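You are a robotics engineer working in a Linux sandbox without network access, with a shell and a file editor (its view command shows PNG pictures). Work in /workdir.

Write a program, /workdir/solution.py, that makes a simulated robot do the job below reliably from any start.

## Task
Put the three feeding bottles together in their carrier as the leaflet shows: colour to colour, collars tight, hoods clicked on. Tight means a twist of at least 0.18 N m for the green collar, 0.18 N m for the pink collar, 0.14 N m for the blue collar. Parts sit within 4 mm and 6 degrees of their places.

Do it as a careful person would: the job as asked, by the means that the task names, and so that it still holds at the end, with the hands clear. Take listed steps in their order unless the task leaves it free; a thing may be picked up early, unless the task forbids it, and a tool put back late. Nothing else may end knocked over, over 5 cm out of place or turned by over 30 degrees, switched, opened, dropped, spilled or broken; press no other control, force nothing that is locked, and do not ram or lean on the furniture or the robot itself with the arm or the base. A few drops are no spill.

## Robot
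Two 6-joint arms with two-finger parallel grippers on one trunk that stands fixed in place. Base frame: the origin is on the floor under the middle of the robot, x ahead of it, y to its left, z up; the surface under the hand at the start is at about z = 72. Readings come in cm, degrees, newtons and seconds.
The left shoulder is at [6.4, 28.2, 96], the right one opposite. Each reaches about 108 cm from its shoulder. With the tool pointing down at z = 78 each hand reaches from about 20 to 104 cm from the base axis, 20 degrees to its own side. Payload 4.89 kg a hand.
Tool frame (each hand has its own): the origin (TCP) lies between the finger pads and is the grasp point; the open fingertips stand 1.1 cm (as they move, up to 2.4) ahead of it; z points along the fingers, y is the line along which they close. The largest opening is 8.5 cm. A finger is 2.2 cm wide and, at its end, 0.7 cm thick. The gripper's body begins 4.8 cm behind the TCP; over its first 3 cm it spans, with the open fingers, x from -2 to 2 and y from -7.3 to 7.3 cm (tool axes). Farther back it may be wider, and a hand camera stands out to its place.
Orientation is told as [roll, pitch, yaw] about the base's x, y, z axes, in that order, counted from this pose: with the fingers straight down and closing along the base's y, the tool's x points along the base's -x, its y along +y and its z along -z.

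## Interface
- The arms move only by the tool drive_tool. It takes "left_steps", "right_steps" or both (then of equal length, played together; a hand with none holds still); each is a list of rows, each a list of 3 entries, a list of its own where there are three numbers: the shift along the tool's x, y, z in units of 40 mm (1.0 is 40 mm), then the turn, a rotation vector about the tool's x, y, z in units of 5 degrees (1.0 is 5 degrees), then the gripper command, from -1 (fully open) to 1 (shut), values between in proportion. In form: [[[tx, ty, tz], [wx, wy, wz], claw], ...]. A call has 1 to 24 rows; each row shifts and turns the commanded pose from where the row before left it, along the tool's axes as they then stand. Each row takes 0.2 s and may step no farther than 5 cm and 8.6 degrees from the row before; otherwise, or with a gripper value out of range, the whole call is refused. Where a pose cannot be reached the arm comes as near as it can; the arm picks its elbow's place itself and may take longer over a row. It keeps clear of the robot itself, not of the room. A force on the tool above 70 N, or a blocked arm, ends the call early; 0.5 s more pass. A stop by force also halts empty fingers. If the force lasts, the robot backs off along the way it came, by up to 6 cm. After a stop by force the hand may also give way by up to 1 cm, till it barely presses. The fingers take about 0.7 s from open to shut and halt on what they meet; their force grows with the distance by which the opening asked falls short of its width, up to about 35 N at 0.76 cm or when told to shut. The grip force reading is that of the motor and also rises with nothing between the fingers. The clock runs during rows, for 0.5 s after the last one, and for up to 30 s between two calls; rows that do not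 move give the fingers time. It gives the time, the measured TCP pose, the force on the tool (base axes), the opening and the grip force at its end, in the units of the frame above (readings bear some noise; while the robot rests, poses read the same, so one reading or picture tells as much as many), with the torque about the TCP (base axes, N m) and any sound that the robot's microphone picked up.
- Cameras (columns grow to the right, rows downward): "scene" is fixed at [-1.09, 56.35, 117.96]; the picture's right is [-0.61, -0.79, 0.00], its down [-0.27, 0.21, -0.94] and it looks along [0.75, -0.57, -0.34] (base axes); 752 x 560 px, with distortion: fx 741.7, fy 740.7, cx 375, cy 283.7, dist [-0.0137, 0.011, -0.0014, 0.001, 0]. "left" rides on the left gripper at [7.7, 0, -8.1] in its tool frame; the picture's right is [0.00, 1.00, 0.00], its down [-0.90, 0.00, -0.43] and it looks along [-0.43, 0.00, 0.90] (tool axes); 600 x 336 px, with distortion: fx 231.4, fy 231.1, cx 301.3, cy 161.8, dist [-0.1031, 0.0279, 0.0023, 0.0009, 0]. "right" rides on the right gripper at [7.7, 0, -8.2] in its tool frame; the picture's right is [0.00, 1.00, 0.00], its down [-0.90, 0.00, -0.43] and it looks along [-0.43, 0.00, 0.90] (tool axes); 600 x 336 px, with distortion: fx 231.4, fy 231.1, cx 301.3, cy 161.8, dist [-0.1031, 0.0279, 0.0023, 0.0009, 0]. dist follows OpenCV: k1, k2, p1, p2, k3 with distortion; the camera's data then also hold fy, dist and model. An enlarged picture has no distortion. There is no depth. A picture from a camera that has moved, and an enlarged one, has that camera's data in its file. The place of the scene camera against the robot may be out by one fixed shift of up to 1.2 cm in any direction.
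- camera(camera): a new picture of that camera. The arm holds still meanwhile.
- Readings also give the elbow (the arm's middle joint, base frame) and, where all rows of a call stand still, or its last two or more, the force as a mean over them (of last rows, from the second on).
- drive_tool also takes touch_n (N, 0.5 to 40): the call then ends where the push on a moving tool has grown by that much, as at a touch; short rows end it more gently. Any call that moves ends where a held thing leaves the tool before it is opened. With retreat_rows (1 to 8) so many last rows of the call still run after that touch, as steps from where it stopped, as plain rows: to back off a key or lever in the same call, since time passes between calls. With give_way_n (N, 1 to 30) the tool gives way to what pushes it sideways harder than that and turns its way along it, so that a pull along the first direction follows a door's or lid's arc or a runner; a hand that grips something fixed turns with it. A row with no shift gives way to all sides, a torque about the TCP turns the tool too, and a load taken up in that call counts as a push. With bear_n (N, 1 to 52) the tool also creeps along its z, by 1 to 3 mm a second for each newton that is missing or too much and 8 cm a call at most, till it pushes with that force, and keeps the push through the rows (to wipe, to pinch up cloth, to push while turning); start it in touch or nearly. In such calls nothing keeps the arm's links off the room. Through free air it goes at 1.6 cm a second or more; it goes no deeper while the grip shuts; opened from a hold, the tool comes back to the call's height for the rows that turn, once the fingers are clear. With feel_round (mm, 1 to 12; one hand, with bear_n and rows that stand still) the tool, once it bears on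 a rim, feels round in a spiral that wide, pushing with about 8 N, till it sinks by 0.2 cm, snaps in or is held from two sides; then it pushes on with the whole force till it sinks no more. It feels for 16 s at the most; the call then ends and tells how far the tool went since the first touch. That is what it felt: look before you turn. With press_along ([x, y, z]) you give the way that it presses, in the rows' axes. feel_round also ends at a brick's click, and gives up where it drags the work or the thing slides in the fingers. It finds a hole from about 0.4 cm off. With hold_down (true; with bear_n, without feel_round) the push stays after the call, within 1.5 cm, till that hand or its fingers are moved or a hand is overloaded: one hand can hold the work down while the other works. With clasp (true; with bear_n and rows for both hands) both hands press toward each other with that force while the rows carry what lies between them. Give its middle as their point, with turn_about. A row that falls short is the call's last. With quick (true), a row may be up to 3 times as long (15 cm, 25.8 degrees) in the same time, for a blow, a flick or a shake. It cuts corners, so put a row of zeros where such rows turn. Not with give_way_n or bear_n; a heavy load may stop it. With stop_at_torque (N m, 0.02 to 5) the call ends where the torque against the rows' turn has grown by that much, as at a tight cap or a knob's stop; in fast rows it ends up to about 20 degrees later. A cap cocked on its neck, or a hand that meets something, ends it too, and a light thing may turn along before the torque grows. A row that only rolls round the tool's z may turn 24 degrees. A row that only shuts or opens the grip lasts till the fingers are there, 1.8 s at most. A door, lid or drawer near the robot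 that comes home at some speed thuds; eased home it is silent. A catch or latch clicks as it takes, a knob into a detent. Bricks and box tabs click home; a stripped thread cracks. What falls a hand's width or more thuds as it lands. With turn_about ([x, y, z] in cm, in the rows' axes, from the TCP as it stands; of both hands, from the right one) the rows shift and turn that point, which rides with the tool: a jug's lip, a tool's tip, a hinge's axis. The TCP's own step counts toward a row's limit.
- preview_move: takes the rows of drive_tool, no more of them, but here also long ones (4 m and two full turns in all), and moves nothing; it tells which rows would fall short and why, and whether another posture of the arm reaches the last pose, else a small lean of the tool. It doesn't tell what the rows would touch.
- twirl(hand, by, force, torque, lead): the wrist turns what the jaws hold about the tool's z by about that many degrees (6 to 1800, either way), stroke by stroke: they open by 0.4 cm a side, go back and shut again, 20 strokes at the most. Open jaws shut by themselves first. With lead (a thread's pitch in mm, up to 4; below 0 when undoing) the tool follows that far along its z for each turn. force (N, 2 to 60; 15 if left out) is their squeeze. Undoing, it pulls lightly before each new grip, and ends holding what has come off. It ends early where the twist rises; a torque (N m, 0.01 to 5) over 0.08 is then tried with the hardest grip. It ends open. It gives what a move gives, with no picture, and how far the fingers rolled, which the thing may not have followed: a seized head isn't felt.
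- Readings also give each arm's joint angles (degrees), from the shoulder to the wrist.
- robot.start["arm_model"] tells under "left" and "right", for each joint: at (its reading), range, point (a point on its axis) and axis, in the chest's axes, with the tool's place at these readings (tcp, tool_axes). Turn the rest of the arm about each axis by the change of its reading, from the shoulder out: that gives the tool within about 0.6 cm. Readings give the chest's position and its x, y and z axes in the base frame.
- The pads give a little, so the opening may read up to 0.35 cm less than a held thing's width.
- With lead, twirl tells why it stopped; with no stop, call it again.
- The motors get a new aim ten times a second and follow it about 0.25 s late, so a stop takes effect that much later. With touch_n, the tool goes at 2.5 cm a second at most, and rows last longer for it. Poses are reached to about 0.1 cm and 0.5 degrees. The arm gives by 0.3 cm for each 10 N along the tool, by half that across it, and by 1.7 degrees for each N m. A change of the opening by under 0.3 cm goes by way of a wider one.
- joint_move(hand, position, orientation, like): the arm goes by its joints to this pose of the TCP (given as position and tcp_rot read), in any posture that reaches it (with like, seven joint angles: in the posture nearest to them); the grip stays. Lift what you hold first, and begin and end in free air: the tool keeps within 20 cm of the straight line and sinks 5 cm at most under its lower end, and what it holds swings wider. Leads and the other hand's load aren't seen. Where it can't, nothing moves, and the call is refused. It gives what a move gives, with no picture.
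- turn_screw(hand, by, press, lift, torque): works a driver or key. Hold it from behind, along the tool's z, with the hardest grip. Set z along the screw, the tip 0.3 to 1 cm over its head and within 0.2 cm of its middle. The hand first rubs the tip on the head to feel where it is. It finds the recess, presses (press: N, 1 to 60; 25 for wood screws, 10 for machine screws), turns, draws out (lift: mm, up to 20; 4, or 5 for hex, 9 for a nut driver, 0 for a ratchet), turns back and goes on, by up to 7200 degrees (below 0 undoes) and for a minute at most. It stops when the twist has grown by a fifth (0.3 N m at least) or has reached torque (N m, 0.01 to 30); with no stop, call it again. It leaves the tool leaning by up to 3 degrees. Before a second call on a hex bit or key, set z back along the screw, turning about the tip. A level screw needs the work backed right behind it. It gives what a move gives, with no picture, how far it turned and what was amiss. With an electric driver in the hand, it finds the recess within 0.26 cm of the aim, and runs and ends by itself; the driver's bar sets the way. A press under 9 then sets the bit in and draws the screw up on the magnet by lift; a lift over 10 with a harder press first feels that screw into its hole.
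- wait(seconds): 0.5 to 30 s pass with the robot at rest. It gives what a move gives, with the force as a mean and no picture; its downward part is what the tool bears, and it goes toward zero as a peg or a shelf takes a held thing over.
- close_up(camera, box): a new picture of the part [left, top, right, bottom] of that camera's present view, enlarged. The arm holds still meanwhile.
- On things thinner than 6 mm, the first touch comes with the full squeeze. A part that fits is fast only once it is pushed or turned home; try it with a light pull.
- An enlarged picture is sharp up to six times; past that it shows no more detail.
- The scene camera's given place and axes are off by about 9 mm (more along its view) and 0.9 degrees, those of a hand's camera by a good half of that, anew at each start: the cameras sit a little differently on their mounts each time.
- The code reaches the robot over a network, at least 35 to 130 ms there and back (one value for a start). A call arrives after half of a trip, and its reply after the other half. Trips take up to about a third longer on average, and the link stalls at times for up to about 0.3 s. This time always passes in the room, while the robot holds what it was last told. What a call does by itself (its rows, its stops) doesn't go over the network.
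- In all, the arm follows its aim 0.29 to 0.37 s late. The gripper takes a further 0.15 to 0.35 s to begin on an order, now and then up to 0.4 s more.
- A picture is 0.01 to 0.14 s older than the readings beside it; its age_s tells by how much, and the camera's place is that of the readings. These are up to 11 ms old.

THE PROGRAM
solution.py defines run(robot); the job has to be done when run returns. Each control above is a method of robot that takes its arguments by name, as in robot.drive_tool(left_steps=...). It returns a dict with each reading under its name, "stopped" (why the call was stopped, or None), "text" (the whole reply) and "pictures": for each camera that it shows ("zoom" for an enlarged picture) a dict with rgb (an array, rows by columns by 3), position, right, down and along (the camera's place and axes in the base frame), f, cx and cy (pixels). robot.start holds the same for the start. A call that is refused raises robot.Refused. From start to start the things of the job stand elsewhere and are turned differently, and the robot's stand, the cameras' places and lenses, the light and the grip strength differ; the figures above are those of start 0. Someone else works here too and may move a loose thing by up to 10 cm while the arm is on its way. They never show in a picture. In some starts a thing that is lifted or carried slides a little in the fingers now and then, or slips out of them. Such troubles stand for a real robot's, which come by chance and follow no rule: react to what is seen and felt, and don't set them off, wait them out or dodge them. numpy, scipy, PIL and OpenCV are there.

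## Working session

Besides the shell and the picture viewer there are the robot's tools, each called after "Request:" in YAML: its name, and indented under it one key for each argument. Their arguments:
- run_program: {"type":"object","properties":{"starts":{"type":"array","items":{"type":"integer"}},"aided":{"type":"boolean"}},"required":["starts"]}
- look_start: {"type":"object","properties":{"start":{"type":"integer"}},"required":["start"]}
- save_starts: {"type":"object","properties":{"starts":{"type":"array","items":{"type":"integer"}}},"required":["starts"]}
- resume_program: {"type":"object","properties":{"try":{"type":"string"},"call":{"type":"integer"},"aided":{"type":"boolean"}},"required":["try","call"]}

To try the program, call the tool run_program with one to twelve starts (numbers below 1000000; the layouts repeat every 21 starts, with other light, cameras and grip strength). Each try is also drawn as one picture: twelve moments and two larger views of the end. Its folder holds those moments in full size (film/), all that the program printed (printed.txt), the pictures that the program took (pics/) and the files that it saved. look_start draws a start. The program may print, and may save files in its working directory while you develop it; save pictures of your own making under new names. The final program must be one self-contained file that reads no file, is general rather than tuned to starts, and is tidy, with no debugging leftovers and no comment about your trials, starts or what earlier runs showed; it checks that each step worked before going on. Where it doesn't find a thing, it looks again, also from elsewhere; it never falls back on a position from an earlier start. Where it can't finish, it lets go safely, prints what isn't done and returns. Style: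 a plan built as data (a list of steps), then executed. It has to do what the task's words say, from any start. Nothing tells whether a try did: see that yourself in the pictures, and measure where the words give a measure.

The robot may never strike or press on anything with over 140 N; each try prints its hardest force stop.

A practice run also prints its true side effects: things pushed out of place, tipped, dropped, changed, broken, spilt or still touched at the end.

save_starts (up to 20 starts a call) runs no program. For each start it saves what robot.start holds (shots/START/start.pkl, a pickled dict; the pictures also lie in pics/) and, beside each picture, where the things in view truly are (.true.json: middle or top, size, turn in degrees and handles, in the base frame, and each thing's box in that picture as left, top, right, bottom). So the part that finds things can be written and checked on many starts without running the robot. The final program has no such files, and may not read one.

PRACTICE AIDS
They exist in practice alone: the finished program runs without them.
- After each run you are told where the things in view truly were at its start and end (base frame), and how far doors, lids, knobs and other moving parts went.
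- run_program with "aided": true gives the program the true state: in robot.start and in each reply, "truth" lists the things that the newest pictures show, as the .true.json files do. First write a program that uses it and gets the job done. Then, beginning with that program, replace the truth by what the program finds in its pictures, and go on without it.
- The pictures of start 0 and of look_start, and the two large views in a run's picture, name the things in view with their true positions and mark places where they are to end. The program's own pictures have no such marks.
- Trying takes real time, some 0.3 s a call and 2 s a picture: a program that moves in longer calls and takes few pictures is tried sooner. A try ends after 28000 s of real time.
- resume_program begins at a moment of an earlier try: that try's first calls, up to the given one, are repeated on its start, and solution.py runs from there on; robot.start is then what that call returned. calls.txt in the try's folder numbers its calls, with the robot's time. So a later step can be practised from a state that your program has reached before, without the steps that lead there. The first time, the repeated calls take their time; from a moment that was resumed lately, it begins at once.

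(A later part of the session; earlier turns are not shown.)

```bash
cd /workdir && sed -n 1640,2178p solution.py | cut -c1-130 | head -c 29500
```

```text
        self.world = World()
        self.rig = Rig(robot, self.world)
        self.fast, self.turned = set(), Counter()
        self.surveyed = self.just_surveyed = self.cleared = False
        self.blocked, self.tried, self.insertions = None, [], 0

    # ------------------------------------------------------------ looking

    def tour(self, arm, places, offset=(0, 0, 0), origin=None):
        """Takes the camera, in turn, to each of the places that it can get near."""
        mirror, origin = np.array([1, SIDE[arm.name], 1]), self.world.carrier.pose.at if origin is None else origin
        for eye, target, yaw in places:
            if self.rig.view_from(arm, origin + np.add(eye, offset) * mirror, origin + target * mirror, yaw * mirror[1]):
                yield

    def seek_carrier(self):
        """Looks for the carrier from high over the table, with one camera and from one place after another."""
        world, rig = self.world, self.rig
        world.carrier, world.fixed = None, [block("unknown", (25, -80, world.table), (115, 80, 99))]
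        for (x, y), arm in product(((52, 4), (66, -6), (40, 20), (75, 25)), rig.arms):
            eye = np.array([x, y * SIDE[arm.name], 115.0])
            rig.view_from(arm, eye, eye + [12, 0, -42], 0)
            world.carrier = find_carrier([rig.look(arm)], world.table)
            if world.carrier:
                return
        raise Trouble("the carrier is not to be seen")

    def calibrate(self):
        """Measures the carrier and the cameras' mounts together. Gives the whole pictures taken on the way."""
        world, rig = self.world, self.rig
        behind = world.carrier.pose.at[0] + 18
        world.fixed = [block("unknown", (20, -70, world.table), (100, 70, 83)),
                       block("unknown", (behind, -70, world.table), (behind + 20, 70, 98.5))]
        views, zooms = [], []
        for arm in rig.arms:
            for i, _ in enumerate(self.tour(arm, OVER_TABLE + NEAR_CARRIER)):
                views.append(rig.look(arm))
                zooms += [rig.look(arm, (dot.foot + 2 * cup.middle) / 3, 5)
                          for dot, cup in zip(world.carrier.dots, world.carrier.cups.values()) if i > 1]
        mounts = [arm.mount for arm in rig.arms]
        carrier, score = fit_carrier(world.carrier, zooms, (2, 1.2, 0.7, 0.4, 0.25, 0.2), mounts=mounts, table=world.table)
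        if score < 0.35:
            for arm in rig.arms:
                arm.mount = Mount()
            raise Trouble("the cameras could not be calibrated on the carrier")
        for view in views:
            view.update()
        world.carrier, world.table = carrier, carrier.pose.at[2] - Carrier.RISE
        return views

    def set_up(self):
        """Finds the carrier, calibrates the cameras on it and finds everything else."""
        world = self.world
        self.seek_carrier()
        views = self.calibrate()
        world.board = find_board(views, world.carrier)
        world.fixed = [world.board, *find_pegs(views, world.board), find_leaflet(views, world.carrier)]
        self.find_parts([view for view in views if view.eye[2] > world.table + 32])
        self.surveyed = not self.missing()

    def seat(self, kind, place):
        return Part(kind, colour_of(kind, place), self.world.carrier.cups[place].foot + SEATS[kind].height * UP)

    def missing(self):
        """The kinds and colours of the parts that are neither in their places, nor held, nor known to lie about."""
        wanted = Counter((kind, colour_of(kind, place)) for kind, place in product(SEATS, COLOURS))
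        known = [*self.world.loose, *self.world.mounted.values(), *(arm.load for arm in self.rig.arms if arm.load)]
        return list((wanted - Counter((part.kind, part.colour) for part in known)).elements())

    def find_missing(self, views, area, least=PLAIN, close=False, hints=()):
        """Notes the missing parts that the views show in the area, and gives the loose ones among them.
        One that needs no click may be in its place."""
        world, known = self.world, len(self.world.loose)
        seats = {(kind, place): self.seat(kind, place)
                 for place in COLOURS for kind in [*SEATS][len(world.stack(place)) - 1:][:1]}
        for part in detect(self.missing(), views, world, [*seats.values(), *hints], area, least, close):
            taken = {key: seat for key, seat in seats.items() if misfit(part, seat) < 0.65 and not SEATS[part.kind].sound}
            world.mounted.update(taken)
            if not taken:
                world.loose.append(part)
        return world.loose[known:]

    def find_parts(self, views):
        """Finds the loose parts. A part on top of a stack becomes one of them if it shows somewhere else."""
        world = self.world
        world.loose = []
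        tops = {(part.kind, place): part for place in COLOURS for part in world.stack(place)[1:][-1:]}
        doubtful = {key: part for key, part in tops.items()
                    if key not in self.fast and not evident(part, views, world.things())}
        world.mounted = {key: part for key, part in world.mounted.items() if key not in doubtful}
        self.find_missing(views, AROUND)
        for key, part in doubtful.items():
            world.loose = [other for other in world.loose if other.name != part.name or apart(other.middle, part.middle) > 1]
            if (part.kind, part.colour) in self.missing():
                world.mounted[key] = part

    def look_closely(self, point, least, suspects=()):
        """Looks from several sides for the missing parts about the point, and for the suspects, which
        are loose parts that seem to be there."""
        world, arm = self.world, self.rig.arms[int(point[1] < 0)]
        views = [self.rig.look(arm, point, 9.5) for _ in self.tour(arm, CLOSE_BY, origin=point)]
        if len(views) < 3:
            return
        world.loose = [part for part in world.loose if part not in suspects]
        self.find_missing(views, (point - world.board.pose.at)[:2] + [[-12], [12]], least, True, suspects)
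        for part in suspects:
            if (part.kind, part.colour) in self.missing() and all(apart(part.middle, new.middle) > 3 for new in world.loose):
                if part.score > CERTAIN:
                    world.loose.append(part)
                else:
                    world.ruled_out.append(part.middle)

    def confirm(self, parts, least):
        for part in parts:
            self.look_closely(part.middle, least, [part])

    def survey(self):
        """Finds the carrier and the loose parts anew, and looks closely at those that have moved. While any is missing,
        it looks in the carrier and at the back of the table, then takes a fainter match, and then looks from elsewhere."""
        world = self.world
        for offset, least in zip(ELSEWHERE, (PLAIN, PLAIN, PLAIN - 0.05, PLAIN - 0.05)):
            views = [self.rig.look(arm) for arm in self.rig.arms for _ in self.tour(arm, OVER_TABLE, offset)]
            old, before = world.carrier, world.loose
            new, score = fit_carrier(old, views, (1.5, 0.8, 0.4), world.mounted.values())
            if score < 0.35:
                new = fit_carrier(find_carrier(views, world.table) or old, views, (1.5, 0.8, 0.4))[0]
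            world.carrier = new
            world.mounted = {key: new.pose.carried(old.pose.relative(part)) for key, part in world.mounted.items()}
            self.find_parts(views)
            self.confirm([part for part in world.loose if not any(map(part.matches, before))], least)
            for y in (5, -5):
                if self.missing():
                    self.look_closely(new.pose.place([-2, y, 1]), least)
            for arm in self.rig.arms:
                if self.missing():
                    far_views = [self.rig.look(arm) for _ in self.tour(arm, OVER_BACK, offset)]
                    self.confirm(self.find_missing(far_views, BACK * [1, SIDE[arm.name]]), least)
            self.confirm(self.find_missing(views, AROUND, least - 0.05), least)
            if not self.missing():
                break
        self.surveyed = self.just_surveyed = True

    def check_around(self, arm, point, radius):
        """Makes sure that no loose part near the point has been moved."""
        near = [part for part in self.world.loose if apart(part.middle[:2], point[:2]) < radius]
        if near and not self.just_surveyed:
            view, things = self.rig.look(arm), self.world.things()
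            for part in near:
                if Edges(part, view, 0.5, neighbours(part, things)).share > 0.7 and filled(part, [view], things) < 0.12:
                    raise Changed(f"the {part.name} has been moved")

    def sight_loose(self, part, views):
        """Measures a loose part afresh."""
        world = self.world
        seen = fit_loose(part, views, world, world.things(), (1.0, 0.5, 0.25), lean=6)
        world.loose[world.loose.index(part)] = seen
        if not evident(seen, views[-1:], world.things()):
            world.ruled_out.append(part.middle)
            raise Changed(f"the {part.name} is not where it was")
        return seen

    def sight_standing(self, part, views):
        """Measures afresh where a cup, or a part in its place, stands. One level view does not tell how far off it is."""
        sight = unit(part.middle - views[0].eye)
        kept = [UP, sight] if len(views) == 1 and abs(sight[2]) < 0.5 else [UP]
        seen = fit(part, views, (0.8, 0.4, 0.2), self.world.things(), 0,
                   lambda each: [(direction, each.foot, direction @ part.foot, 0.002) for direction in kept])
        if seen.score < 0.25 or apart(seen.foot, part.foot) > 0.6 and not self.just_surveyed:
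            raise Changed(f"the {part.name} in the carrier is not where it was")
        return seen

    def sight_load(self, arm):
        """Measures, with both cameras, how the part sits between the fingers. Tells by how much that has changed."""
        side = arm.pose.axes[:, 1]
        guess = replace(arm.pose.carried(arm.load), pinch=side * np.sqrt(max(1 - arm.gap / arm.grip.width, 0)))
        views = [self.rig.look(each, guess.middle, guess.size + 1, at_load=True) for each in self.rig.arms]

        def centred(part):
            return [(side, part.at(height), side @ arm.pose.at, 0.01) for height in (arm.grip.low, arm.grip.high)]

        def searched(degrees):
            turned = guess.moved(shift=-guess.middle).moved(turn(side, degrees), guess.middle)
            return fit(turned, views, (2.0, 1.0, 0.5, 0.3, 0.15), self.world.things(), 15, centred)

        fits = [fit(guess, views, (0.5, 0.3, 0.15), self.world.things(), 4, centred), searched(0)]
        if max(part.score for part in fits) < 0.42:
            fits += map(searched, range(30, 360, 30))
        seen = max(fits, key=lambda part: part.score)
        if seen.score < 0.25:
            raise Trouble(f"the {guess.name} cannot be made out between the fingers")
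        arm.load = arm.pose.relative(replace(seen, pinch=arm.load.pinch))
        return max(apart(seen.at(height), guess.at(height)) for height in (0, seen.solid.height))

    def inspect(self, seat):
        """Measures, with both cameras, a part that should be on its seat."""
        views = [self.rig.look(arm, seat.middle, seat.size + 1) for arm in self.rig.arms]
        fits = [fit(seat, views, reaches, self.world.things(), lean)
                for reaches, lean in (((0.4, 0.2), 2), ((1.0, 0.5, 0.25), 5))]
        return max(fits, key=lambda part: part.score)

    # ------------------------------------------------------------ handling

    def close_on(self, grasp, way_out):
        """Takes the open fingers the last of the way, feeling for anything in it, and shuts them."""
        arm = grasp.arm
        arm.way_out = way_out
        if self.rig.shift(arm, grasp.pose, step=0.5, touch_n=6):
            raise Changed(f"the fingers met something at the {grasp.part.name}")
        self.rig.settle(arm, grasp.pose)
        self.shut(grasp)

    def shut(self, grasp):
        self.rig.drive(grasp.arm, [grasp.grip.tight])
        if not grasp.grip.agrees(grasp.arm.gap):
            raise Changed(f"the fingers missed the {grasp.part.name}")

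    def let_go(self, arm):
        """Opens the fingers and draws them back."""
        arm.load = None
        self.rig.drive(arm, [arm.grip.wide])
        self.rig.shift(arm, arm.aim.backed(arm.way_out), step=1.0, rest=2)
        arm.way_out = 0.0

    def take(self, grasp):
        """Picks up a part, which is measured twice on the way to it."""
        rig, arm, views = self.rig, grasp.arm, []
        self.tried.append(grasp)
        arm.grip = grasp.grip
        rig.travel(arm, grasp.pose.backed(grasp.depth + HOVER), grasp.grip.wide)
        self.check_around(arm, grasp.part.middle, 20)
        for _ in range(2):
            views.append(rig.look(arm, grasp.part.middle, grasp.part.size + 1))
            before, grasp = grasp, replace(grasp, part=self.sight_loose(grasp.part, views))
            if apart(grasp.pose.at, before.pose.at) > 0.7 or grasp.cost(self.world) == np.inf:
                raise Trouble(f"the {grasp.part.name} needs another grasp")
            arm.aim = arm.pose
            if rig.shift(arm, grasp.pose.backed(grasp.depth), rest=2):
                raise Changed(f"the {arm.name} hand met something")
        self.just_surveyed = False
        self.close_on(grasp, grasp.depth)
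        self.world.loose.remove(grasp.part)
        arm.load, self.insertions = grasp.pose.relative(grasp.part), 0
        rig.shift(arm, arm.aim.shifted(LOW * UP), step=0.5)
        arm.way_out = 0.0

    def set_aside(self, arm):
        """Puts the load down where there is room."""
        world, rig = self.world, self.rig
        goal = plan_put_down(world, arm)
        rig.travel(arm, goal.shifted(LOW * UP), low=True)
        beyond = 0.0 if world.perched(goal.carried(arm.load)) else 0.8
        rig.shift(arm, goal.shifted(-beyond * UP), step=0.3, touch_n=3)
        world.loose.append(arm.pose.carried(arm.load))
        arm.way_out, self.surveyed = depth(arm.load) + 3, False
        self.let_go(arm)

    def empty_hands(self):
        for arm in self.rig.arms:
            if arm.load:
                self.set_aside(arm)

    def make_room(self, point):
        """Moves the loose part next to the point to a free spot."""
        world, rig = self.world, self.rig
        near = [part for part in world.loose if apart(part.middle[:2], point[:2]) < 20]
        for part in sorted(near, key=lambda part: apart(part.middle[:2], point[:2])):
            if grasp := (plan_grasp(world, rig.arms, [part], list(free_spots(world, part)), self.tried)
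                         or plan_pinch(world, rig.arms, part, self.tried)):
                self.take(grasp)
                if isinstance(grasp.grip, Pinch):
                    rig.draw_out(grasp.arm)
                return self.set_aside(grasp.arm)

    def gets_hemmed_in(self, part):
        """Whether the part will be hard to get at once all that may go in before it stands in the carrier."""
        if min(apart(part.middle[:2], cup.foot[:2]) for cup in self.world.carrier.cups.values()) > 14:
            return False
        kinds, place = [*SEATS][:[*SEATS].index(part.kind) + 1], part.colour if part.colour in COLOURS else COLOURS[1]
        later = copy(self.world)
        later.loose = [part]
        later.mounted = {key: self.seat(*key) for key in product(kinds, COLOURS) if key != (part.kind, place)}
        grasp = plan_grasp(later, self.rig.arms, [part], [self.seat(part.kind, place)])
        return grasp is None or grasp.cost(later) > 1

    def lower(self, arm, goal, seat):
        """Lowers the load until it bears, and feels for the way in if that is too soon. Tells whether it is home."""
        rig, rule, earlier = self.rig, SEATS[seat.kind], len(self.rig.heard)

        def home():
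            if rule.sound:
                return rule.sound in rig.heard[earlier:]
            return arm.pose.carried(arm.load).foot[2] < seat.foot[2] + arm.grip.drop + 0.3

        entry = goal.shifted((rule.entry + arm.grip.drop + 0.6) * UP)
        if rig.shift(arm, entry, step=0.5, touch_n=5):
            return False
        rig.settle(arm, entry)
        rig.shift(arm, goal.shifted(-(0.4 + rule.push / 25) * UP), step=0.2, touch_n=rule.push)
        if not home():
            rig.feel_in(arm, 1.4 * rule.push)
        return home()

    def insert(self, arm, seat, place):
        """Puts the load on the seat, which is first measured afresh, as is the load."""
        world, rig = self.world, self.rig
        self.insertions += 1
        goal = plan_seating(world, arm, arm.grip, arm.load, seat)[1]
        if goal is None or self.insertions > 3:
            self.set_aside(arm)
            raise Trouble(f"the {seat.name} does not go in as it was held")
        base = world.mounted.get((SEATS[seat.kind].on, place), world.carrier.cups[place])
        top = max(part.at(part.solid.height)[2] for part in world.stack(place))
        over = (top + 1.0 - seat.foot[2]) * UP
        rig.travel(arm, plan_lookout(rig, arm, goal.shifted(over + UP), base), low=True)
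        views = [rig.look(arm, base.middle, base.size + 1)]
        rig.shift(arm, goal.shifted(over + UP))
        poses = [goal, goal.shifted(over + UP), goal.backed(depth(arm.load) + 3)]
        watch = plan_watch(rig, arm, poses, np.r_[seat.foot[:2], top + 1.5])
        if watch is None:
            raise Trouble(f"there is no place to watch the {seat.name} from")
        rig.travel(rig.other(arm), watch, OPEN, alone=False)
        views.append(rig.look(rig.other(arm), base.middle, base.size + 1))
        seat.foot[:2] = self.sight_standing(base, views).foot[:2]
        for _ in range(3):
            change = self.sight_load(arm)
            if angle_between(goal.axes @ arm.load.axis, UP) > 25:
                raise Trouble(f"the {seat.name} is turned in the fingers")
            goal = seating(goal, arm.load, seat)
            rig.shift(arm, goal.shifted(over))
            if change < 0.3:
                break
        rig.settle(arm, goal.shifted(over), 0.15)
        self.just_surveyed = False
        if not self.lower(arm, goal, seat):
            rig.shift(arm, goal.shifted(over), step=1.0)
            raise Trouble(f"the {seat.name} stopped short of its place")
        arm.way_out = depth(arm.load) + 3
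        world.mounted[seat.kind, place] = seat
        self.let_go(arm)

    def stroke(self, turner, start, angle, torque):
        """Turns the collar clockwise by the angle at most. Tells by how much, and whether the torque was reached."""
        def turned(degrees):
            return start.turned(turn(UP, -degrees), start.at).shifted(-degrees / 360 * PITCH * UP)

        poses = [turned(degrees) for degrees in np.linspace(0, angle, angle // 6 + 1)[1:]]
        if self.rig.drive(turner, poses, stop_at_torque=0.13):
            done = bearing(start.axes[:, 0] @ turn(UP, bearing(turner.pose.axes[:, 0])))
            for degrees in np.arange(done, angle + 2, 2):
                self.rig.drive(turner, [turned(degrees)] * 4)
                if turner.moment[2] >= torque:
                    return degrees, True
        return angle, False

    def screw_down(self, twist, angle, place):
        """Turns the collar, stroke by stroke, until it is tight. If it binds early, it is eased back once."""
        rig, turner, start, eased = self.rig, twist.arm, twist.pose, False
        for _ in range(MOST_TURN // angle):
            degrees, bound = self.stroke(turner, start, angle, TIGHT[place] + TWIST_MARGIN)
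            if bound and (eased or self.turned[place] > LEAST_TURN):
                return True
            if bound:
                eased = True
                rig.shift(turner, start)
            else:
                self.turned[place] += degrees
                rig.drive(turner, [TWIST.wide - 0.3, *glide(turner.name, turner.aim, start), start])
                rig.settle(turner, start, 0.15)
                self.shut(twist)
        return False

    # ------------------------------------------------------------ the steps

    def clear_space(self):
        """Moves away, while they can still be reached, the parts that the bottles would hem in."""
        self.empty_hands()
        for part in list(filter(self.gets_hemmed_in, self.world.loose)):
            self.make_room(part.middle)
        self.cleared, self.tried = True, []

    def put(self, kind, place):
        world, seat = self.world, self.seat(kind, place)
        if not self.holder(kind, place):
            self.empty_hands()
            in_place = [part for part in world.loose if part.distance(seat.surface()).min() < 0.3]
            parts = [part for part in in_place or world.loose if part.name == seat.name]
            if not in_place + parts:
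                raise Lost(f"the {seat.name} is not to be found")
            grasp = plan_grasp(world, self.rig.arms, parts, [seat], self.tried)
            if grasp is None:
                raise Blocked(f"there is no way to bring the {seat.name} to its place", (in_place + parts)[0].middle)
            self.take(grasp)
        arm = self.holder(kind, place)
        self.insert(arm, seat, place)
        if SEATS[kind].sound:
            self.fast.add((kind, place))
        else:
            seen = self.inspect(seat)
            if seen.score < 0.2 or misfit(seen, seat) > 1:
                del world.mounted[kind, place]
                raise Changed(f"the {seat.name} is not in its place")
        self.tried = []
        self.rig.park(self.rig.other(arm))

    def tighten(self, kind, place):
        world, rig = self.world, self.rig
        self.empty_hands()
        plan = plan_tightening(rig, world.mounted["bottle", place], world.mounted[kind, place], self.tried)
        if plan is None:
            raise Blocked(f"there is no way to hold the {place} bottle", world.mounted[kind, place].middle)
        hold, twist, angle = plan
        holder, turner = hold.arm, twist.arm
        holder.grip, turner.grip = HOLD, TWIST
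        self.tried.append(hold)
        rig.travel(holder, hold.pose.backed(hold.depth + 2), HOLD.wide - 0.3)
        self.check_around(holder, hold.pose.backed(10).at, 25)
        hold = replace(hold, part=self.sight_standing(hold.part, [rig.look(holder, hold.part.middle, 7)]))
        rig.settle(holder, hold.pose.backed(hold.depth), 0.1)
        self.close_on(hold, hold.depth + 2)
        rig.travel(turner, twist.pose.backed(7), TWIST.wide, alone=False)
        twist = replace(twist, part=self.sight_standing(twist.part, [rig.look(turner, twist.part.middle, 4)]))
        rig.settle(turner, twist.pose.backed(4), 0.1)
        self.just_surveyed = False
        self.close_on(twist, 10.0)
        tight = self.screw_down(twist, angle, place)
        torque = turner.moment[2]
        self.let_go(turner)
        self.let_go(holder)
        if not tight:
            del world.mounted[kind, place], self.turned[place]
            raise Changed(f"the {place} collar does not take the thread")
        seat = world.mounted[kind, place] = twist.part.moved(shift=-2 * PITCH * UP)
        if self.turned[place] <= LEAST_TURN and self.inspect(seat).middle[2] > seat.middle[2] + PITCH:
            world.mounted[kind, place] = twist.part
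            raise Trouble(f"the {place} collar binds before it is down")
        print(f"The {place} collar is tight at {torque:.2f} N m.")
        self.fast.add((kind, place))
        self.tried = []
        rig.park(holder)

    # ------------------------------------------------------------ between the steps

    def has(self, step):
        if step.action is Job.clear_space:
            return self.cleared
        return step.part in (self.fast if step.action is Job.tighten else self.world.mounted)

    def holder(self, kind, place):
        """The arm that holds the part for that place, or None."""
        return next((arm for arm in self.rig.arms if arm.load and arm.load.name == self.seat(kind, place).name), None)

    def note(self, trouble):
        """Notes what a trouble calls for before the next step."""
        for arm in self.rig.arms:
            arm.aim = arm.pose
        self.surveyed &= not isinstance(trouble, Changed)
        self.blocked = trouble.point if isinstance(trouble, Blocked) else None

    def get_clear(self):
        """Takes the hands off whatever a step that failed has left them at."""
        for arm in sorted(self.rig.arms, key=lambda arm: -arm.pose.at[2]):
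            if arm.way_out and not arm.load:
                self.let_go(arm)
            if self.world.room(arm.hull(arm.pose)) < 0.3:
                self.rig.shift(arm, arm.aim.shifted(2 * LIFT * UP), step=0.5, touch_n=15)

    def get_ready(self):
        """Gets the hands clear, finds what is not known, and makes room where there was none."""
        if self.world.board is None:
            self.set_up()
        self.get_clear()
        if self.blocked is not None:
            point, self.blocked = self.blocked, None
            self.make_room(point)
        if not self.surveyed:
            self.survey()

    def clear_off(self):
        self.get_clear()
        self.empty_hands()
        for arm in self.rig.arms:
            self.rig.park(arm)


# ---------------------------------------------------------------- the plan

@dataclass(frozen=True)
class Step:
    """The stages follow the leaflet's order; within a stage the order is free. part is a kind of part and
    the colour of its place."""
    stage: int
    action: callable
    part: tuple = ()

    def __str__(self):
        return self.action.__name__.replace("_", " ") + (" the {} at the {} mark".format(*self.part) if self.part else "")


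STAGES = [(Job.put, "bottle"),
          (Job.put, "tube"),
          (Job.put, "teat"),
          (Job.put, "collar"),
          (Job.tighten, "collar"),
          (Job.put, "hood")]
PLAN = [Step(0, Job.clear_space),
        *(Step(stage, action, (kind, place)) for stage, (action, kind) in enumerate(STAGES, 1) for place in COLOURS)]
TRIES = 12


def execute(job, plan, troubles):
    """Works through the plan until it is done or a step keeps failing."""
    failures = Counter()
    while not all(map(job.has, plan)) and max(failures.values(), default=0) < TRIES:
        step = "get ready"
        try:
            job.get_ready()
            step = min((step for step in plan if not job.has(step)),
                       key=lambda step: (step.stage, not (step.part and job.holder(*step.part)), failures[step] // 2))
            step.action(job, *step.part)
        except troubles as trouble:
            print(f"Trying to {step}: {trouble}.")
            failures[step] += getattr(trouble, "weight", 1)
            job.note(trouble)


def run(robot):
    job, troubles = Job(robot), (Trouble, robot.Refused)
    execute(job, PLAN, troubles)
    for _ in range(3):
        try:
            job.clear_off()
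            break
        except troubles as trouble:
            print(f"Trying to get the hands clear: {trouble}.")
            job.note(trouble)
    left = [str(step) for step in PLAN if not job.has(step)]
    print("Not done: " + "; ".join(left) if left else "All three bottles are put together.")
    if "crack" in job.rig.heard:
        print("Something was heard to crack.")
```

```bash
cd /workdir && grep -nE "open\(|pickle|truth|sleep|import |print\(|debug|TODO|trial|earlier run|start [0-9]" solution.py; echo; grep -n "#" solution.py | cut -c1-150; tail -n 75 solution.py
```

```text
6:from collections import Counter
7:from copy import copy
8:from dataclasses import dataclass, field, replace
9:from functools import cache
10:from itertools import permutations, product
12:import cv2
13:import numpy as np
14:from scipy import ndimage
15:from scipy.sparse.csgraph import dijkstra
16:from scipy.spatial.distance import cdist
17:from scipy.spatial.transform import Rotation
537:            trials = change + scale * np.r_[np.zeros((1, len(change))), random.normal(size=(300, len(change)))] @ shape.T
538:            cost = 0.5 * np.sum(trials @ stiffness * trials, axis=1) - trials @ (pull + 0 * change)
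539:            change = trials[np.argmax(merit(trials, use) - 0.003 * cost)]
2075:        print(f"The {place} collar is tight at {torque:.2f} N m.")
2160:            print(f"Trying to {step}: {trouble}.")
2173:            print(f"Trying to get the hands clear: {trouble}.")
2176:    print("Not done: " + "; ".join(left) if left else "All three bottles are put together.")
2178:        print("Something was heard to crack.")

113:# ---------------------------------------------------------------- shapes
198:# Weights on log red, green and blue that make a thing of each colour stand out from its surroundings.
361:# ---------------------------------------------------------------- pictures
582:# ---------------------------------------------------------------- the robot's body
716:# ---------------------------------------------------------------- moving
998:# ---------------------------------------------------------------- finding the fixtures
1105:# ---------------------------------------------------------------- finding the parts
1107:# The tilts, in degrees from upright, at which each kind of part can rest on a level surface.
1109:# The score from which on a part is there beyond doubt.
1257:# ---------------------------------------------------------------- planning how to hold things
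1317:# The vent tubes are brittle, so they are squeezed gently. The grips near a foot serve only to move a part elsewhere.
1477:# The ways to put a part down, the best first: its tilt, and how far over the board it is let go.
1478:# A teat, a collar or a hood that is set on the edge of its foot tips upright.
1590:# ---------------------------------------------------------------- the job
1608:# A collar goes down by PITCH a turn, and takes between these many degrees to be tight.
1611:# Places for the cameras as (eye, target, yaw). They are given from the middle cup and for the left hand.
1617:# Places for a close look, given from what is looked at.
1621:# Where parts are looked for, from the board's middle: round the board, and at the back of the table on the left.
1623:# The least score of a part that is plainly seen.
1646:    # ------------------------------------------------------------ looking
1840:    # ------------------------------------------------------------ handling
2011:    # ------------------------------------------------------------ the steps
2080:    # ------------------------------------------------------------ between the steps
2124:# ---------------------------------------------------------------- the plan
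                self.rig.shift(arm, arm.aim.shifted(2 * LIFT * UP), step=0.5, touch_n=15)

    def get_ready(self):
        """Gets the hands clear, finds what is not known, and makes room where there was none."""
        if self.world.board is None:
            self.set_up()
        self.get_clear()
        if self.blocked is not None:
            point, self.blocked = self.blocked, None
            self.make_room(point)
        if not self.surveyed:
            self.survey()

    def clear_off(self):
        self.get_clear()
        self.empty_hands()
        for arm in self.rig.arms:
            self.rig.park(arm)


# ---------------------------------------------------------------- the plan

@dataclass(frozen=True)
class Step:
    """The stages follow the leaflet's order; within a stage the order is free. part is a kind of part and
    the colour of its place."""
    stage: int
    action: callable
    part: tuple = ()

    def __str__(self):
        return self.action.__name__.replace("_", " ") + (" the {} at the {} mark".format(*self.part) if self.part else "")


STAGES = [(Job.put, "bottle"),
          (Job.put, "tube"),
          (Job.put, "teat"),
          (Job.put, "collar"),
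          (Job.tighten, "collar"),
          (Job.put, "hood")]
PLAN = [Step(0, Job.clear_space),
        *(Step(stage, action, (kind, place)) for stage, (action, kind) in enumerate(STAGES, 1) for place in COLOURS)]
TRIES = 12


def execute(job, plan, troubles):
    """Works through the plan until it is done or a step keeps failing."""
    failures = Counter()
    while not all(map(job.has, plan)) and max(failures.values(), default=0) < TRIES:
        step = "get ready"
        try:
            job.get_ready()
            step = min((step for step in plan if not job.has(step)),
                       key=lambda step: (step.stage, not (step.part and job.holder(*step.part)), failures[step] // 2))
            step.action(job, *step.part)
        except troubles as trouble:
            print(f"Trying to {step}: {trouble}.")
            failures[step] += getattr(trouble, "weight", 1)
            job.note(trouble)


def run(robot):
    job, troubles = Job(robot), (Trouble, robot.Refused)
    execute(job, PLAN, troubles)
    for _ in range(3):
        try:
            job.clear_off()
            break
        except troubles as trouble:
            print(f"Trying to get the hands clear: {trouble}.")
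            job.note(trouble)
    left = [str(step) for step in PLAN if not job.has(step)]
    print("Not done: " + "; ".join(left) if left else "All three bottles are put together.")
    if "crack" in job.rig.heard:
        print("Something was heard to crack.")
```

Request:
run_program:
  starts: [4031,5019,5020,5021,5022,5023,5024,5025,5026]
  aided: false

```text
start 4031: the program ran to its end; ended at 1310 s after 853 calls; force stops 0; side effects: none; picture: runs/041_start4031/film.png
truly, at the start (base frame, cm): green feeding bottle middle [92.4, 28.6, 74.6], turned -92.0 degrees; vent tube middle [52.6, 37.7, 73.2], turned 139.0 degrees; teat middle [83.2, 14.9, 75.0], turned 81.0 degrees; pink feeding bottle middle [76.1, 37.3, 78.6], turned 72.0 degrees; vent tube middle [68.3, 36.0, 74.1], turned 17.0 degrees; teat middle [54.3, -0.8, 75.0], turned -40.0 degrees; blue feeding bottle middle [63.2, -4.1, 78.6], turned 53.0 degrees; vent tube middle [63.5, 14.9, 74.2], turned 12.0 degrees; teat middle [57.1, 13.5, 75.0], turned 78.0 degrees; green collar middle [69.3, -37.7, 73.0], turned -103.0 degrees; green hood middle [61.5, -20.3, 75.5], turned 104.0 degrees; pink collar middle [76.9, -37.2, 73.5], turned 94.0 degrees; pink hood middle [54.8, -32.5, 75.5], turned -147.0 degrees; blue collar middle [59.5, -13.0, 74.0], turned -90.0 degrees; blue hood middle [51.3, -22.1, 75.1], turned -80.0 degrees; grey draining board middle [68.5, 2.0, 74.7], turned -90.0 degrees
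truly, at the end (base frame, cm): green feeding bottle middle [74.5, 10.2, 79.2], turned -112.0 degrees; vent tube middle [74.5, 10.2, 81.6], turned 71.0 degrees; teat middle [74.5, -6.1, 87.1], turned -170.0 degrees; pink feeding bottle middle [74.5, 2.1, 79.2], turned 27.0 degrees; blue feeding bottle middle [74.5, -6.1, 79.2], turned 103.0 degrees; teat middle [74.5, 10.1, 87.1], turned 31.0 degrees; green collar middle [74.5, 10.2, 84.7], turned -150.0 degrees; green hood middle [74.5, 10.2, 87.5], turned 104.0 degrees; pink collar middle [74.5, 2.1, 84.7], turned 26.0 degrees; pink hood middle [74.5, 2.1, 87.5], turned -116.0 degrees; blue collar middle [74.5, -6.1, 84.7], turned 118.0 degrees; blue hood middle [74.5, -6.1, 87.5], turned -52.0 degrees
Trying to put the bottle at the green mark: there is no way to bring the green bottle to its place.
The green collar is tight at 0.46 N m.
The pink collar is tight at 0.44 N m.
The blue collar is tight at 0.38 N m.
All three bottles are put together.

start 5019: the program ran to its end; ended at 1210 s after 758 calls; force stops 0; side effects: none; picture: runs/041_start5019/film.png
truly, at the start (base frame, cm): green feeding bottle middle [82.6, 19.9, 78.6], turned 83.0 degrees; vent tube middle [52.2, 24.6, 76.3], turned -26.0 degrees; teat middle [66.7, 25.9, 75.0], turned -141.0 degrees; pink feeding bottle middle [55.8, 9.8, 78.6], turned -91.0 degrees; vent tube middle [77.4, 36.1, 76.3], turned 42.0 degrees; teat middle [50.3, -23.6, 74.0], turned -12.0 degrees; blue feeding bottle middle [54.2, 2.5, 78.6], turned -173.0 degrees; vent tube middle [73.9, 17.5, 74.2], turned -30.0 degrees; teat middle [54.8, 17.5, 75.0], turned 16.0 degrees; green collar middle [63.7, -1.7, 74.0], turned -62.0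 degrees; green hood middle [79.7, -31.0, 75.5], turned -24.0 degrees; pink collar middle [52.3, -33.3, 73.7], turned -177.0 degrees; pink hood middle [59.8, -44.6, 74.5], turned 59.0 degrees; blue collar middle [68.7, -25.0, 74.0], turned 150.0 degrees; blue hood middle [77.2, -22.6, 75.5], turned -29.0 degrees; grey draining board middle [68.5, -3.0, 74.7], turned -90.0 degrees
truly, at the end (base frame, cm): green feeding bottle middle [74.6, 5.1, 79.2], turned 67.0 degrees; vent tube middle [74.7, 5.2, 81.6], turned -43.0 degrees; teat middle [74.7, 5.1, 87.1], turned -158.0 degrees; pink feeding bottle middle [74.7, -3.0, 79.2], turned 178.0 degrees; blue feeding bottle middle [74.6, -11.2, 79.2], turned -130.0 degrees; teat middle [74.6, -11.3, 87.1], turned 26.0 degrees; green collar middle [74.6, 5.1, 84.7], turned -36.0 degrees; green hood middle [74.6, 5.1, 87.5], turned -42.0 degrees; pink collar middle [74.7, -3.0, 84.7], turned 1.0 degrees; pink hood middle [74.7, -3.0, 87.5], turned 89.0 degrees; blue collar middle [74.6, -11.2, 84.7], turned -27.0 degrees; blue hood middle [74.6, -11.2, 87.5], turned 1.0 degrees
The green collar is tight at 0.48 N m.
The pink collar is tight at 0.42 N m.
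The blue collar is tight at 0.36 N m.
All three bottles are put together.

start 5020: the program ran to its end; ended at 1300 s after 865 calls; force stops 0; side effects: none; picture: runs/041_start5020/film.png
truly, at the start (base frame, cm): green feeding bottle middle [76.8, 22.3, 78.6], turned -108.0 degrees; vent tube middle [71.3, 37.0, 76.3], turned -11.0 degrees; teat middle [70.0, 23.6, 75.0], turned 88.0 degrees; pink feeding bottle middle [61.5, 37.1, 77.6], turned 124.0 degrees; vent tube middle [62.9, 27.2, 74.2], turned 14.0 degrees; teat middle [46.4, 16.7, 74.5], turned 133.0 degrees; blue feeding bottle middle [65.4, 15.0, 78.6], turned 76.0 degrees; vent tube middle [51.6, 6.9, 74.2], turned 41.0 degrees; teat middle [60.0, -5.8, 75.0], turned -28.0 degrees; green collar middle [65.2, -43.0, 73.0], turned 98.0 degrees; green hood middle [75.5, -30.7, 75.5], turned 57.0 degrees; pink collar middle [72.4, -21.3, 74.0], turned -178.0 degrees; pink hood middle [72.4, -42.7, 75.0], turned -88.0 degrees; blue collar middle [48.6, -5.0, 74.0], turned -75.0 degrees; blue hood middle [57.1, -36.0, 75.5], turned -21.0 degrees; grey draining board middle [63.5, -3.0, 74.7], turned -90.0 degrees
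truly, at the end (base frame, cm): green feeding bottle middle [69.5, 5.2, 79.2], turned -120.0 degrees; pink feeding bottle middle [69.6, -3.1, 79.2], turned 77.0 degrees; teat middle [69.6, -11.2, 87.1], turned 106.0 degrees; blue feeding bottle middle [69.5, -11.2, 79.2], turned 32.0 degrees; vent tube middle [69.6, -11.2, 81.6], turned 42.0 degrees; green collar middle [69.5, 5.2, 84.7], turned 65.0 degrees; green hood middle [69.5, 5.2, 87.5], turned 72.0 degrees; pink collar middle [69.6, -3.1, 84.7], turned 146.0 degrees; pink hood middle [69.6, -3.1, 87.5], turned -133.0 degrees; blue collar middle [69.5, -11.2, 84.7], turned -170.0 degrees; blue hood middle [69.5, -11.2, 87.5], turned 29.0 degrees
Trying to put the teat at the green mark: the amber teat has left the fingers.
The green collar is tight at 0.48 N m.
The pink collar is tight at 0.55 N m.
The blue collar is tight at 0.36 N m.
All three bottles are put together.

start 5021: the program ran to its end; ended at 1217 s after 789 calls; force stops 0; side effects: none; picture: runs/041_start5021/film.png
truly, at the start (base frame, cm): green feeding bottle middle [67.4, 21.0, 78.6], turned -107.0 degrees; vent tube middle [40.6, 4.8, 76.3], turned 27.0 degrees; teat middle [72.7, 12.3, 75.0], turned -15.0 degrees; pink feeding bottle middle [43.8, 32.8, 78.6], turned -109.0 degrees; vent tube middle [48.6, 10.4, 74.2], turned -6.0 degrees; teat middle [47.9, -13.2, 75.0], turned 126.0 degrees; blue feeding bottle middle [66.6, 47.5, 74.6], turned 173.0 degrees; vent tube middle [56.2, 31.1, 74.2], turned -72.0 degrees; teat middle [61.7, -22.1, 75.0], turned 15.0 degrees; green collar middle [69.2, -33.5, 74.0], turned -127.0 degrees; green hood middle [47.9, -39.6, 74.5], turned -114.0 degrees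; pink collar middle [41.7, -6.6, 73.6], turned -174.0 degrees; pink hood middle [41.0, -26.2, 75.0], turned -164.0 degrees; blue collar middle [41.5, 17.5, 73.6], turned -121.0 degrees; blue hood middle [72.4, -24.7, 75.5], turned 178.0 degrees; bottle carrier middle [63.9, 2.0, 74.9], turned -90.0 degrees
truly, at the end (base frame, cm): green feeding bottle middle [64.6, 10.0, 79.2], turned -121.0 degrees; teat middle [64.6, -6.3, 87.1], turned 28.0 degrees; pink feeding bottle middle [64.6, 1.8, 79.2], turned -155.0 degrees; blue feeding bottle middle [64.7, -6.3, 79.2], turned 99.0 degrees; green collar middle [64.6, 10.0, 84.7], turned -99.0 degrees; green hood middle [64.6, 10.0, 87.5], turned -53.0 degrees; pink collar middle [64.6, 1.8, 84.7], turned -155.0 degrees; pink hood middle [64.6, 1.8, 87.5], turned 132.0 degrees; blue collar middle [64.7, -6.3, 84.7], turned 164.0 degrees; blue hood middle [64.7, -6.3, 87.5], turned 148.0 degrees
The green collar is tight at 0.48 N m.
The pink collar is tight at 0.60 N m.
The blue collar is tight at 0.52 N m.
All three bottles are put together.

start 5022: the program ran to its end; ended at 1347 s after 862 calls; force stops 0; side effects: none; picture: runs/041_start5022/film.png
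truly, at the start (base frame, cm): green feeding bottle middle [62.3, 19.8, 78.6], turned 98.0 degrees; vent tube middle [57.3, 27.4, 76.3], turned -164.0 degrees; teat middle [30.9, -20.4, 74.0], turned 62.0 degrees; pink feeding bottle middle [38.2, -4.2, 78.6], turned 167.0 degrees; vent tube middle [31.2, -3.0, 76.3], turned -170.0 degrees; teat middle [64.7, -19.0, 74.7], turned 172.0 degrees; blue feeding bottle middle [43.9, 28.9, 77.6], turned 175.0 degrees; vent tube middle [35.7, 27.5, 76.3], turned -24.0 degrees; teat middle [31.6, 5.6, 74.5], turned 147.0 degrees; green collar middle [39.4, -13.4, 74.0], turned -82.0 degrees; green hood middle [42.5, -53.0, 75.0], turned 94.0 degrees; pink collar middle [32.4, -45.1, 73.7], turned -121.0 degrees; pink hood middle [53.6, -53.6, 74.5], turned 129.0 degrees; blue collar middle [40.5, -24.2, 74.0], turned 135.0 degrees; blue hood middle [57.1, -32.0, 75.5], turned 98.0 degrees; bottle leaflet middle [78.5, -21.2, 85.3], turned -90.0 degrees
truly, at the end (base frame, cm): green feeding bottle middle [54.5, -4.7, 79.2], turned 67.0 degrees; pink feeding bottle middle [54.5, -12.9, 79.2], turned -148.0 degrees; blue feeding bottle middle [54.6, -21.2, 79.2], turned 127.0 degrees; teat middle [54.6, -21.3, 87.1], turned -77.0 degrees; green collar middle [54.5, -4.7, 84.7], turned 164.0 degrees; green hood middle [54.5, -4.7, 87.5], turned 45.0 degrees; pink collar middle [54.5, -12.9, 84.7], turned 72.0 degrees; pink hood middle [54.5, -12.9, 87.5], turned 119.0 degrees; blue collar middle [54.6, -21.2, 84.7], turned 89.0 degrees; blue hood middle [54.6, -21.2, 87.5], turned 103.0 degrees
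Trying to put the collar at the pink mark: the pink collar needs another grasp.
The green collar is tight at 0.44 N m.
The pink collar is tight at 0.50 N m.
The blue collar is tight at 0.36 N m.
All three bottles are put together.

start 5023: the program ran to its end; ended at 1318 s after 860 calls; force stops 0; side effects: none; picture: runs/041_start5023/film.png
truly, at the start (base frame, cm): green feeding bottle middle [59.6, 31.0, 78.6], turned 87.0 degrees; vent tube middle [60.3, 22.7, 74.2], turned -153.0 degrees; teat middle [69.7, 32.8, 74.7], turned 157.0 degrees; pink feeding bottle middle [54.3, 42.8, 77.6], turned -54.0 degrees; vent tube middle [37.7, 24.2, 76.3], turned -153.0 degrees; teat middle [47.7, 21.6, 75.0], turned 98.0 degrees; blue feeding bottle middle [47.2, 15.1, 78.6], turned -95.0 degrees; vent tube middle [36.5, 37.0, 76.3], turned 170.0 degrees; teat middle [47.2, 3.3, 75.0], turned -115.0 degrees; green collar middle [67.2, -31.2, 74.0], turned 129.0 degrees; green hood middle [53.4, -33.2, 75.5], turned -35.0 degrees; pink collar middle [42.9, -31.4, 74.0], turned -166.0 degrees; pink hood middle [53.9, -16.3, 75.5], turned 168.0 degrees; blue collar middle [40.9, -20.1, 74.0], turned -30.0 degrees; blue hood middle [62.8, -16.9, 75.5], turned -129.0 degrees; bottle leaflet middle [83.9, 3.0, 85.3], turned -82.0 degrees
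truly, at the end (base frame, cm): green feeding bottle middle [59.6, 10.3, 79.2], turned 73.0 degrees; vent tube middle [59.6, -6.2, 81.6], turned -8.0 degrees; teat middle [59.6, -6.2, 87.1], turned 99.0 degrees; pink feeding bottle middle [59.7, 2.0, 79.2], turned -90.0 degrees; vent tube middle [59.5, 10.3, 81.6], turned -167.0 degrees; blue feeding bottle middle [59.6, -6.2, 79.2], turned 134.0 degrees; teat middle [59.5, 10.3, 87.1], turned -130.0 degrees; green collar middle [59.6, 10.3, 84.7], turned 40.0 degrees; green hood middle [59.6, 10.3, 87.5], turned 27.0 degrees; pink collar middle [59.7, 2.0, 84.7], turned -159.0 degrees; pink hood middle [59.7, 2.0, 87.5], turned -162.0 degrees; blue collar middle [59.6, -6.2, 84.7], turned -145.0 degrees; blue hood middle [59.6, -6.2, 87.5], turned -144.0 degrees
Trying to put the tube at the blue mark: the white tube needs another grasp.
Trying to put the collar at the green mark: the pink hood has been moved.
The green collar is tight at 0.43 N m.
The pink collar is tight at 0.45 N m.
The blue collar is tight at 0.39 N m.
All three bottles are put together.

start 5024: the program ran to its end; ended at 1266 s after 814 calls; force stops 0; side effects: none; picture: runs/041_start5024/film.png
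truly, at the start (base frame, cm): green feeding bottle middle [70.3, 19.8, 78.6], turned -75.0 degrees; vent tube middle [44.5, 5.8, 73.6], turned -135.0 degrees; teat middle [54.2, 30.7, 74.5], turned -125.0 degrees; pink feeding bottle middle [63.2, 36.5, 74.6], turned -180.0 degrees; vent tube middle [40.5, 19.1, 76.3], turned 175.0 degrees; teat middle [66.2, 10.4, 75.0], turned 33.0 degrees; blue feeding bottle middle [53.8, 10.8, 78.6], turned 174.0 degrees; vent tube middle [58.0, 19.8, 74.2], turned -112.0 degrees; teat middle [51.4, -25.8, 75.0], turned -178.0 degrees; green collar middle [63.2, -37.4, 74.0], turned 151.0 degrees; green hood middle [41.3, -19.3, 75.0], turned -76.0 degrees; pink collar middle [51.2, -46.1, 73.7], turned -127.0 degrees; pink hood middle [46.6, -36.1, 75.5], turned -25.0 degrees; blue collar middle [55.3, -37.0, 74.0], turned -175.0 degrees; blue hood middle [75.2, -35.9, 75.1], turned 158.0 degrees; grey draining board middle [58.5, -8.0, 74.7], turned -90.0 degrees
truly, at the end (base frame, cm): green feeding bottle middle [64.5, 0.1, 79.2], turned -105.0 degrees; teat middle [64.5, -16.2, 87.1], turned -64.0 degrees; pink feeding bottle middle [64.6, -8.1, 79.2], turned 162.0 degrees; teat middle [64.6, -8.1, 87.1], turned -9.0 degrees; blue feeding bottle middle [64.5, -16.2, 79.2], turned 128.0 degrees; green collar middle [64.5, 0.1, 84.7], turned -152.0 degrees; green hood middle [64.5, 0.1, 87.5], turned -55.0 degrees; pink collar middle [64.6, -8.1, 84.7], turned -29.0 degrees; pink hood middle [64.6, -8.1, 87.5], turned 7.0 degrees; blue collar middle [64.5, -16.2, 84.7], turned 42.0 degrees; blue hood middle [64.5, -16.2, 87.5], turned -16.0 degrees
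The green collar is tight at 0.56 N m.
The pink collar is tight at 0.42 N m.
The blue collar is tight at 0.44 N m.
All three bottles are put together.

start 5025: the program ran to its end; ended at 1245 s after 831 calls; force stops 0; side effects: none; picture: runs/041_start5025/film.png
truly, at the start (base frame, cm): green feeding bottle middle [51.3, 22.0, 78.6], turned -173.0 degrees; vent tube middle [37.4, 15.6, 76.3], turned 2.0 degrees; teat middle [52.5, 31.9, 74.0], turned 81.0 degrees; pink feeding bottle middle [77.9, 24.4, 74.6], turned -85.0 degrees; vent tube middle [36.7, -12.2, 76.3], turned 14.0 degrees; teat middle [36.5, -18.9, 74.5], turned 164.0 degrees; blue feeding bottle middle [48.2, 1.6, 78.6], turned -100.0 degrees; vent tube middle [36.3, 2.1, 76.3], turned 83.0 degrees; teat middle [36.2, -25.3, 74.0], turned 103.0 degrees; green collar middle [42.8, -34.5, 74.0], turned -4.0 degrees; green hood middle [62.5, -42.9, 75.5], turned -135.0 degrees; pink collar middle [66.3, -31.5, 74.0], turned 115.0 degrees; pink hood middle [45.0, -7.5, 75.5], turned -177.0 degrees; blue collar middle [45.2, -43.0, 74.0], turned 91.0 degrees; blue hood middle [57.5, -27.9, 75.5], turned 54.0 degrees; bottle carrier middle [58.9, -8.0, 74.9], turned -90.0 degrees
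truly, at the end (base frame, cm): green feeding bottle middle [59.6, 0.2, 79.2], turned 158.0 degrees; teat middle [59.7, 0.2, 87.1], turned -74.0 degrees; pink feeding bottle middle [59.5, -8.1, 79.2], turned 61.0 degrees; teat middle [59.5, -16.2, 87.1], turned 151.0 degrees; blue feeding bottle middle [59.5, -16.2, 79.2], turned -146.0 degrees; green collar middle [59.6, 0.2, 84.7], turned -22.0 degrees; green hood middle [59.6, 0.2, 87.5], turned -105.0 degrees; pink collar middle [59.5, -8.1, 84.7], turned 50.0 degrees; pink hood middle [59.5, -8.1, 87.5], turned -146.0 degrees; blue collar middle [59.5, -16.2, 84.7], turned 81.0 degrees; blue hood middle [59.5, -16.2, 87.5], turned 84.0 degrees
Trying to put the bottle at the pink mark: there is no way to bring the pink bottle to its place.
The green collar is tight at 0.41 N m.
The pink collar is tight at 0.52 N m.
The blue collar is tight at 0.44 N m.
All three bottles are put together.

start 5026: the program ran to its end; ended at 1195 s after 779 calls; force stops 0; side effects: none; picture: runs/041_start5026/film.png
truly, at the start (base frame, cm): green feeding bottle middle [73.3, 19.6, 78.6], turned -14.0 degrees; vent tube middle [60.6, 23.8, 74.2], turned 74.0 degrees; teat middle [52.9, -1.0, 75.0], turned 28.0 degrees; pink feeding bottle middle [66.6, 38.2, 74.6], turned 14.0 degrees; vent tube middle [49.0, 11.7, 74.2], turned -74.0 degrees; teat middle [41.4, 1.7, 74.0], turned -91.0 degrees; blue feeding bottle middle [61.1, 33.3, 77.6], turned -28.0 degrees; vent tube middle [50.9, 21.5, 74.2], turned 135.0 degrees; teat middle [41.3, -40.3, 74.0], turned 156.0 degrees; green collar middle [49.9, -9.5, 74.0], turned -47.0 degrees; green hood middle [53.8, -22.3, 75.5], turned -116.0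 degrees; pink collar middle [41.4, -29.5, 73.5], turned 141.0 degrees; pink hood middle [55.3, -32.4, 75.5], turned -88.0 degrees; blue collar middle [45.6, -20.9, 74.0], turned -59.0 degrees; blue hood middle [53.8, -39.7, 75.5], turned 159.0 degrees; bottle carrier middle [63.9, -8.0, 74.9], turned -90.0 degrees
truly, at the end (base frame, cm): green feeding bottle middle [64.6, 0.1, 79.2], turned -44.0 degrees; pink feeding bottle middle [64.6, -8.1, 79.2], turned -167.0 degrees; teat middle [64.7, -8.1, 87.1], turned -121.0 degrees; blue feeding bottle middle [64.5, -16.3, 79.2], turned -73.0 degrees; teat middle [64.6, -16.2, 87.1], turned -175.0 degrees; green collar middle [64.6, 0.1, 84.7], turned -66.0 degrees; green hood middle [64.6, 0.1, 87.5], turned -86.0 degrees; pink collar middle [64.6, -8.1, 84.7], turned 155.0 degrees; pink hood middle [64.6, -8.1, 87.5], turned -89.0 degrees; blue collar middle [64.5, -16.3, 84.7], turned 171.0 degrees; blue hood middle [64.5, -16.3, 87.5], turned -169.0 degrees
The green collar is tight at 0.42 N m.
The pink collar is tight at 0.50 N m.
The blue collar is tight at 0.38 N m.
All three bottles are put together.
```

```bash
cd /workdir && md5sum solution.py runs/041_start5026/solution.py runs/039_start4019/solution.py
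python - <<'E'
import glob
from PIL import Image, ImageDraw
runs=sorted(glob.glob('runs/039_*')+glob.glob('runs/040_*')+glob.glob('runs/041_*'))
print(len(runs))
for n,chunk in enumerate((runs[:12],runs[12:])):
    W,H=500,372
    sheet=Image.new('RGB',(W*(4 if n==0 else 3),H*3))
    c=4 if n==0 else 3
    for i,r in enumerate(chunk):
        f=sorted(glob.glob(r+'/film/11_*'))[0]
        im=Image.open(f).convert('RGB').resize((W,H),Image.LANCZOS)
        ImageDraw.Draw(im).text((4,4),r[-4:],fill='yellow')
        sheet.paste(im,(i%c*W,i//c*H))
    sheet.save(f'/workdir/dev/ends_{n}.png')
E
grep -h "tight at" runs/039_*/printed.txt runs/04[01]_*/printed.txt | awk '{print $2,$7}' | sort | awk '{if(!($1 in lo))lo[$1]=$2; hi[$1]=$2; n[$1]++} END{for(k in lo)print k,n[k],lo[k],hi[k]}'
grep -H "Trying\|crack\|Not done" runs/039_*/printed.txt runs/04[01]_*/printed.txt | cut -c6-
```

```text
c7e62abde23bc84e77eabaac06165652  solution.py
c7e62abde23bc84e77eabaac06165652  runs/041_start5026/solution.py
c7e62abde23bc84e77eabaac06165652  runs/039_start4019/solution.py
21
pink 21 0.41 0.65
green 21 0.41 0.62
blue 21 0.36 0.53
039_start4020/printed.txt:Trying to put the bottle at the pink mark: there is no way to bring the pink bottle to its place.
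039_start4021/printed.txt:Trying to put the bottle at the pink mark: there is no way to bring the pink bottle to its place.
039_start4022/printed.txt:Trying to put the collar at the blue mark: the blue collar has left the fingers.
039_start4023/printed.txt:Trying to put the bottle at the blue mark: there is no way to bring the blue bottle to its place.
039_start4024/printed.txt:Trying to put the teat at the pink mark: the amber teat needs another grasp.
040_start4026/printed.txt:Trying to put the tube at the blue mark: there is no way to bring the white tube to its place.
040_start4028/printed.txt:Trying to put the tube at the blue mark: the white tube needs another grasp.
040_start4029/printed.txt:Trying to clear space: the white tube needs another grasp.
040_start4029/printed.txt:Trying to put the bottle at the pink mark: the pink bottle has left the fingers.
040_start4030/printed.txt:Trying to put the tube at the pink mark: the white tube has left the fingers.
040_start4030/printed.txt:Trying to put the tube at the blue mark: the white tube needs another grasp.
040_start4030/printed.txt:Trying to put the teat at the pink mark: the amber teat has left the fingers.
041_start4031/printed.txt:Trying to put the bottle at the green mark: there is no way to bring the green bottle to its place.
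041_start5020/printed.txt:Trying to put the teat at the green mark: the amber teat has left the fingers.
041_start5022/printed.txt:Trying to put the collar at the pink mark: the pink collar needs another grasp.
041_start5023/printed.txt:Trying to put the tube at the blue mark: the white tube needs another grasp.
041_start5023/printed.txt:Trying to put the collar at the green mark: the pink hood has been moved.
041_start5025/printed.txt:Trying to put the bottle at the pink mark: there is no way to bring the pink bottle to its place.
```

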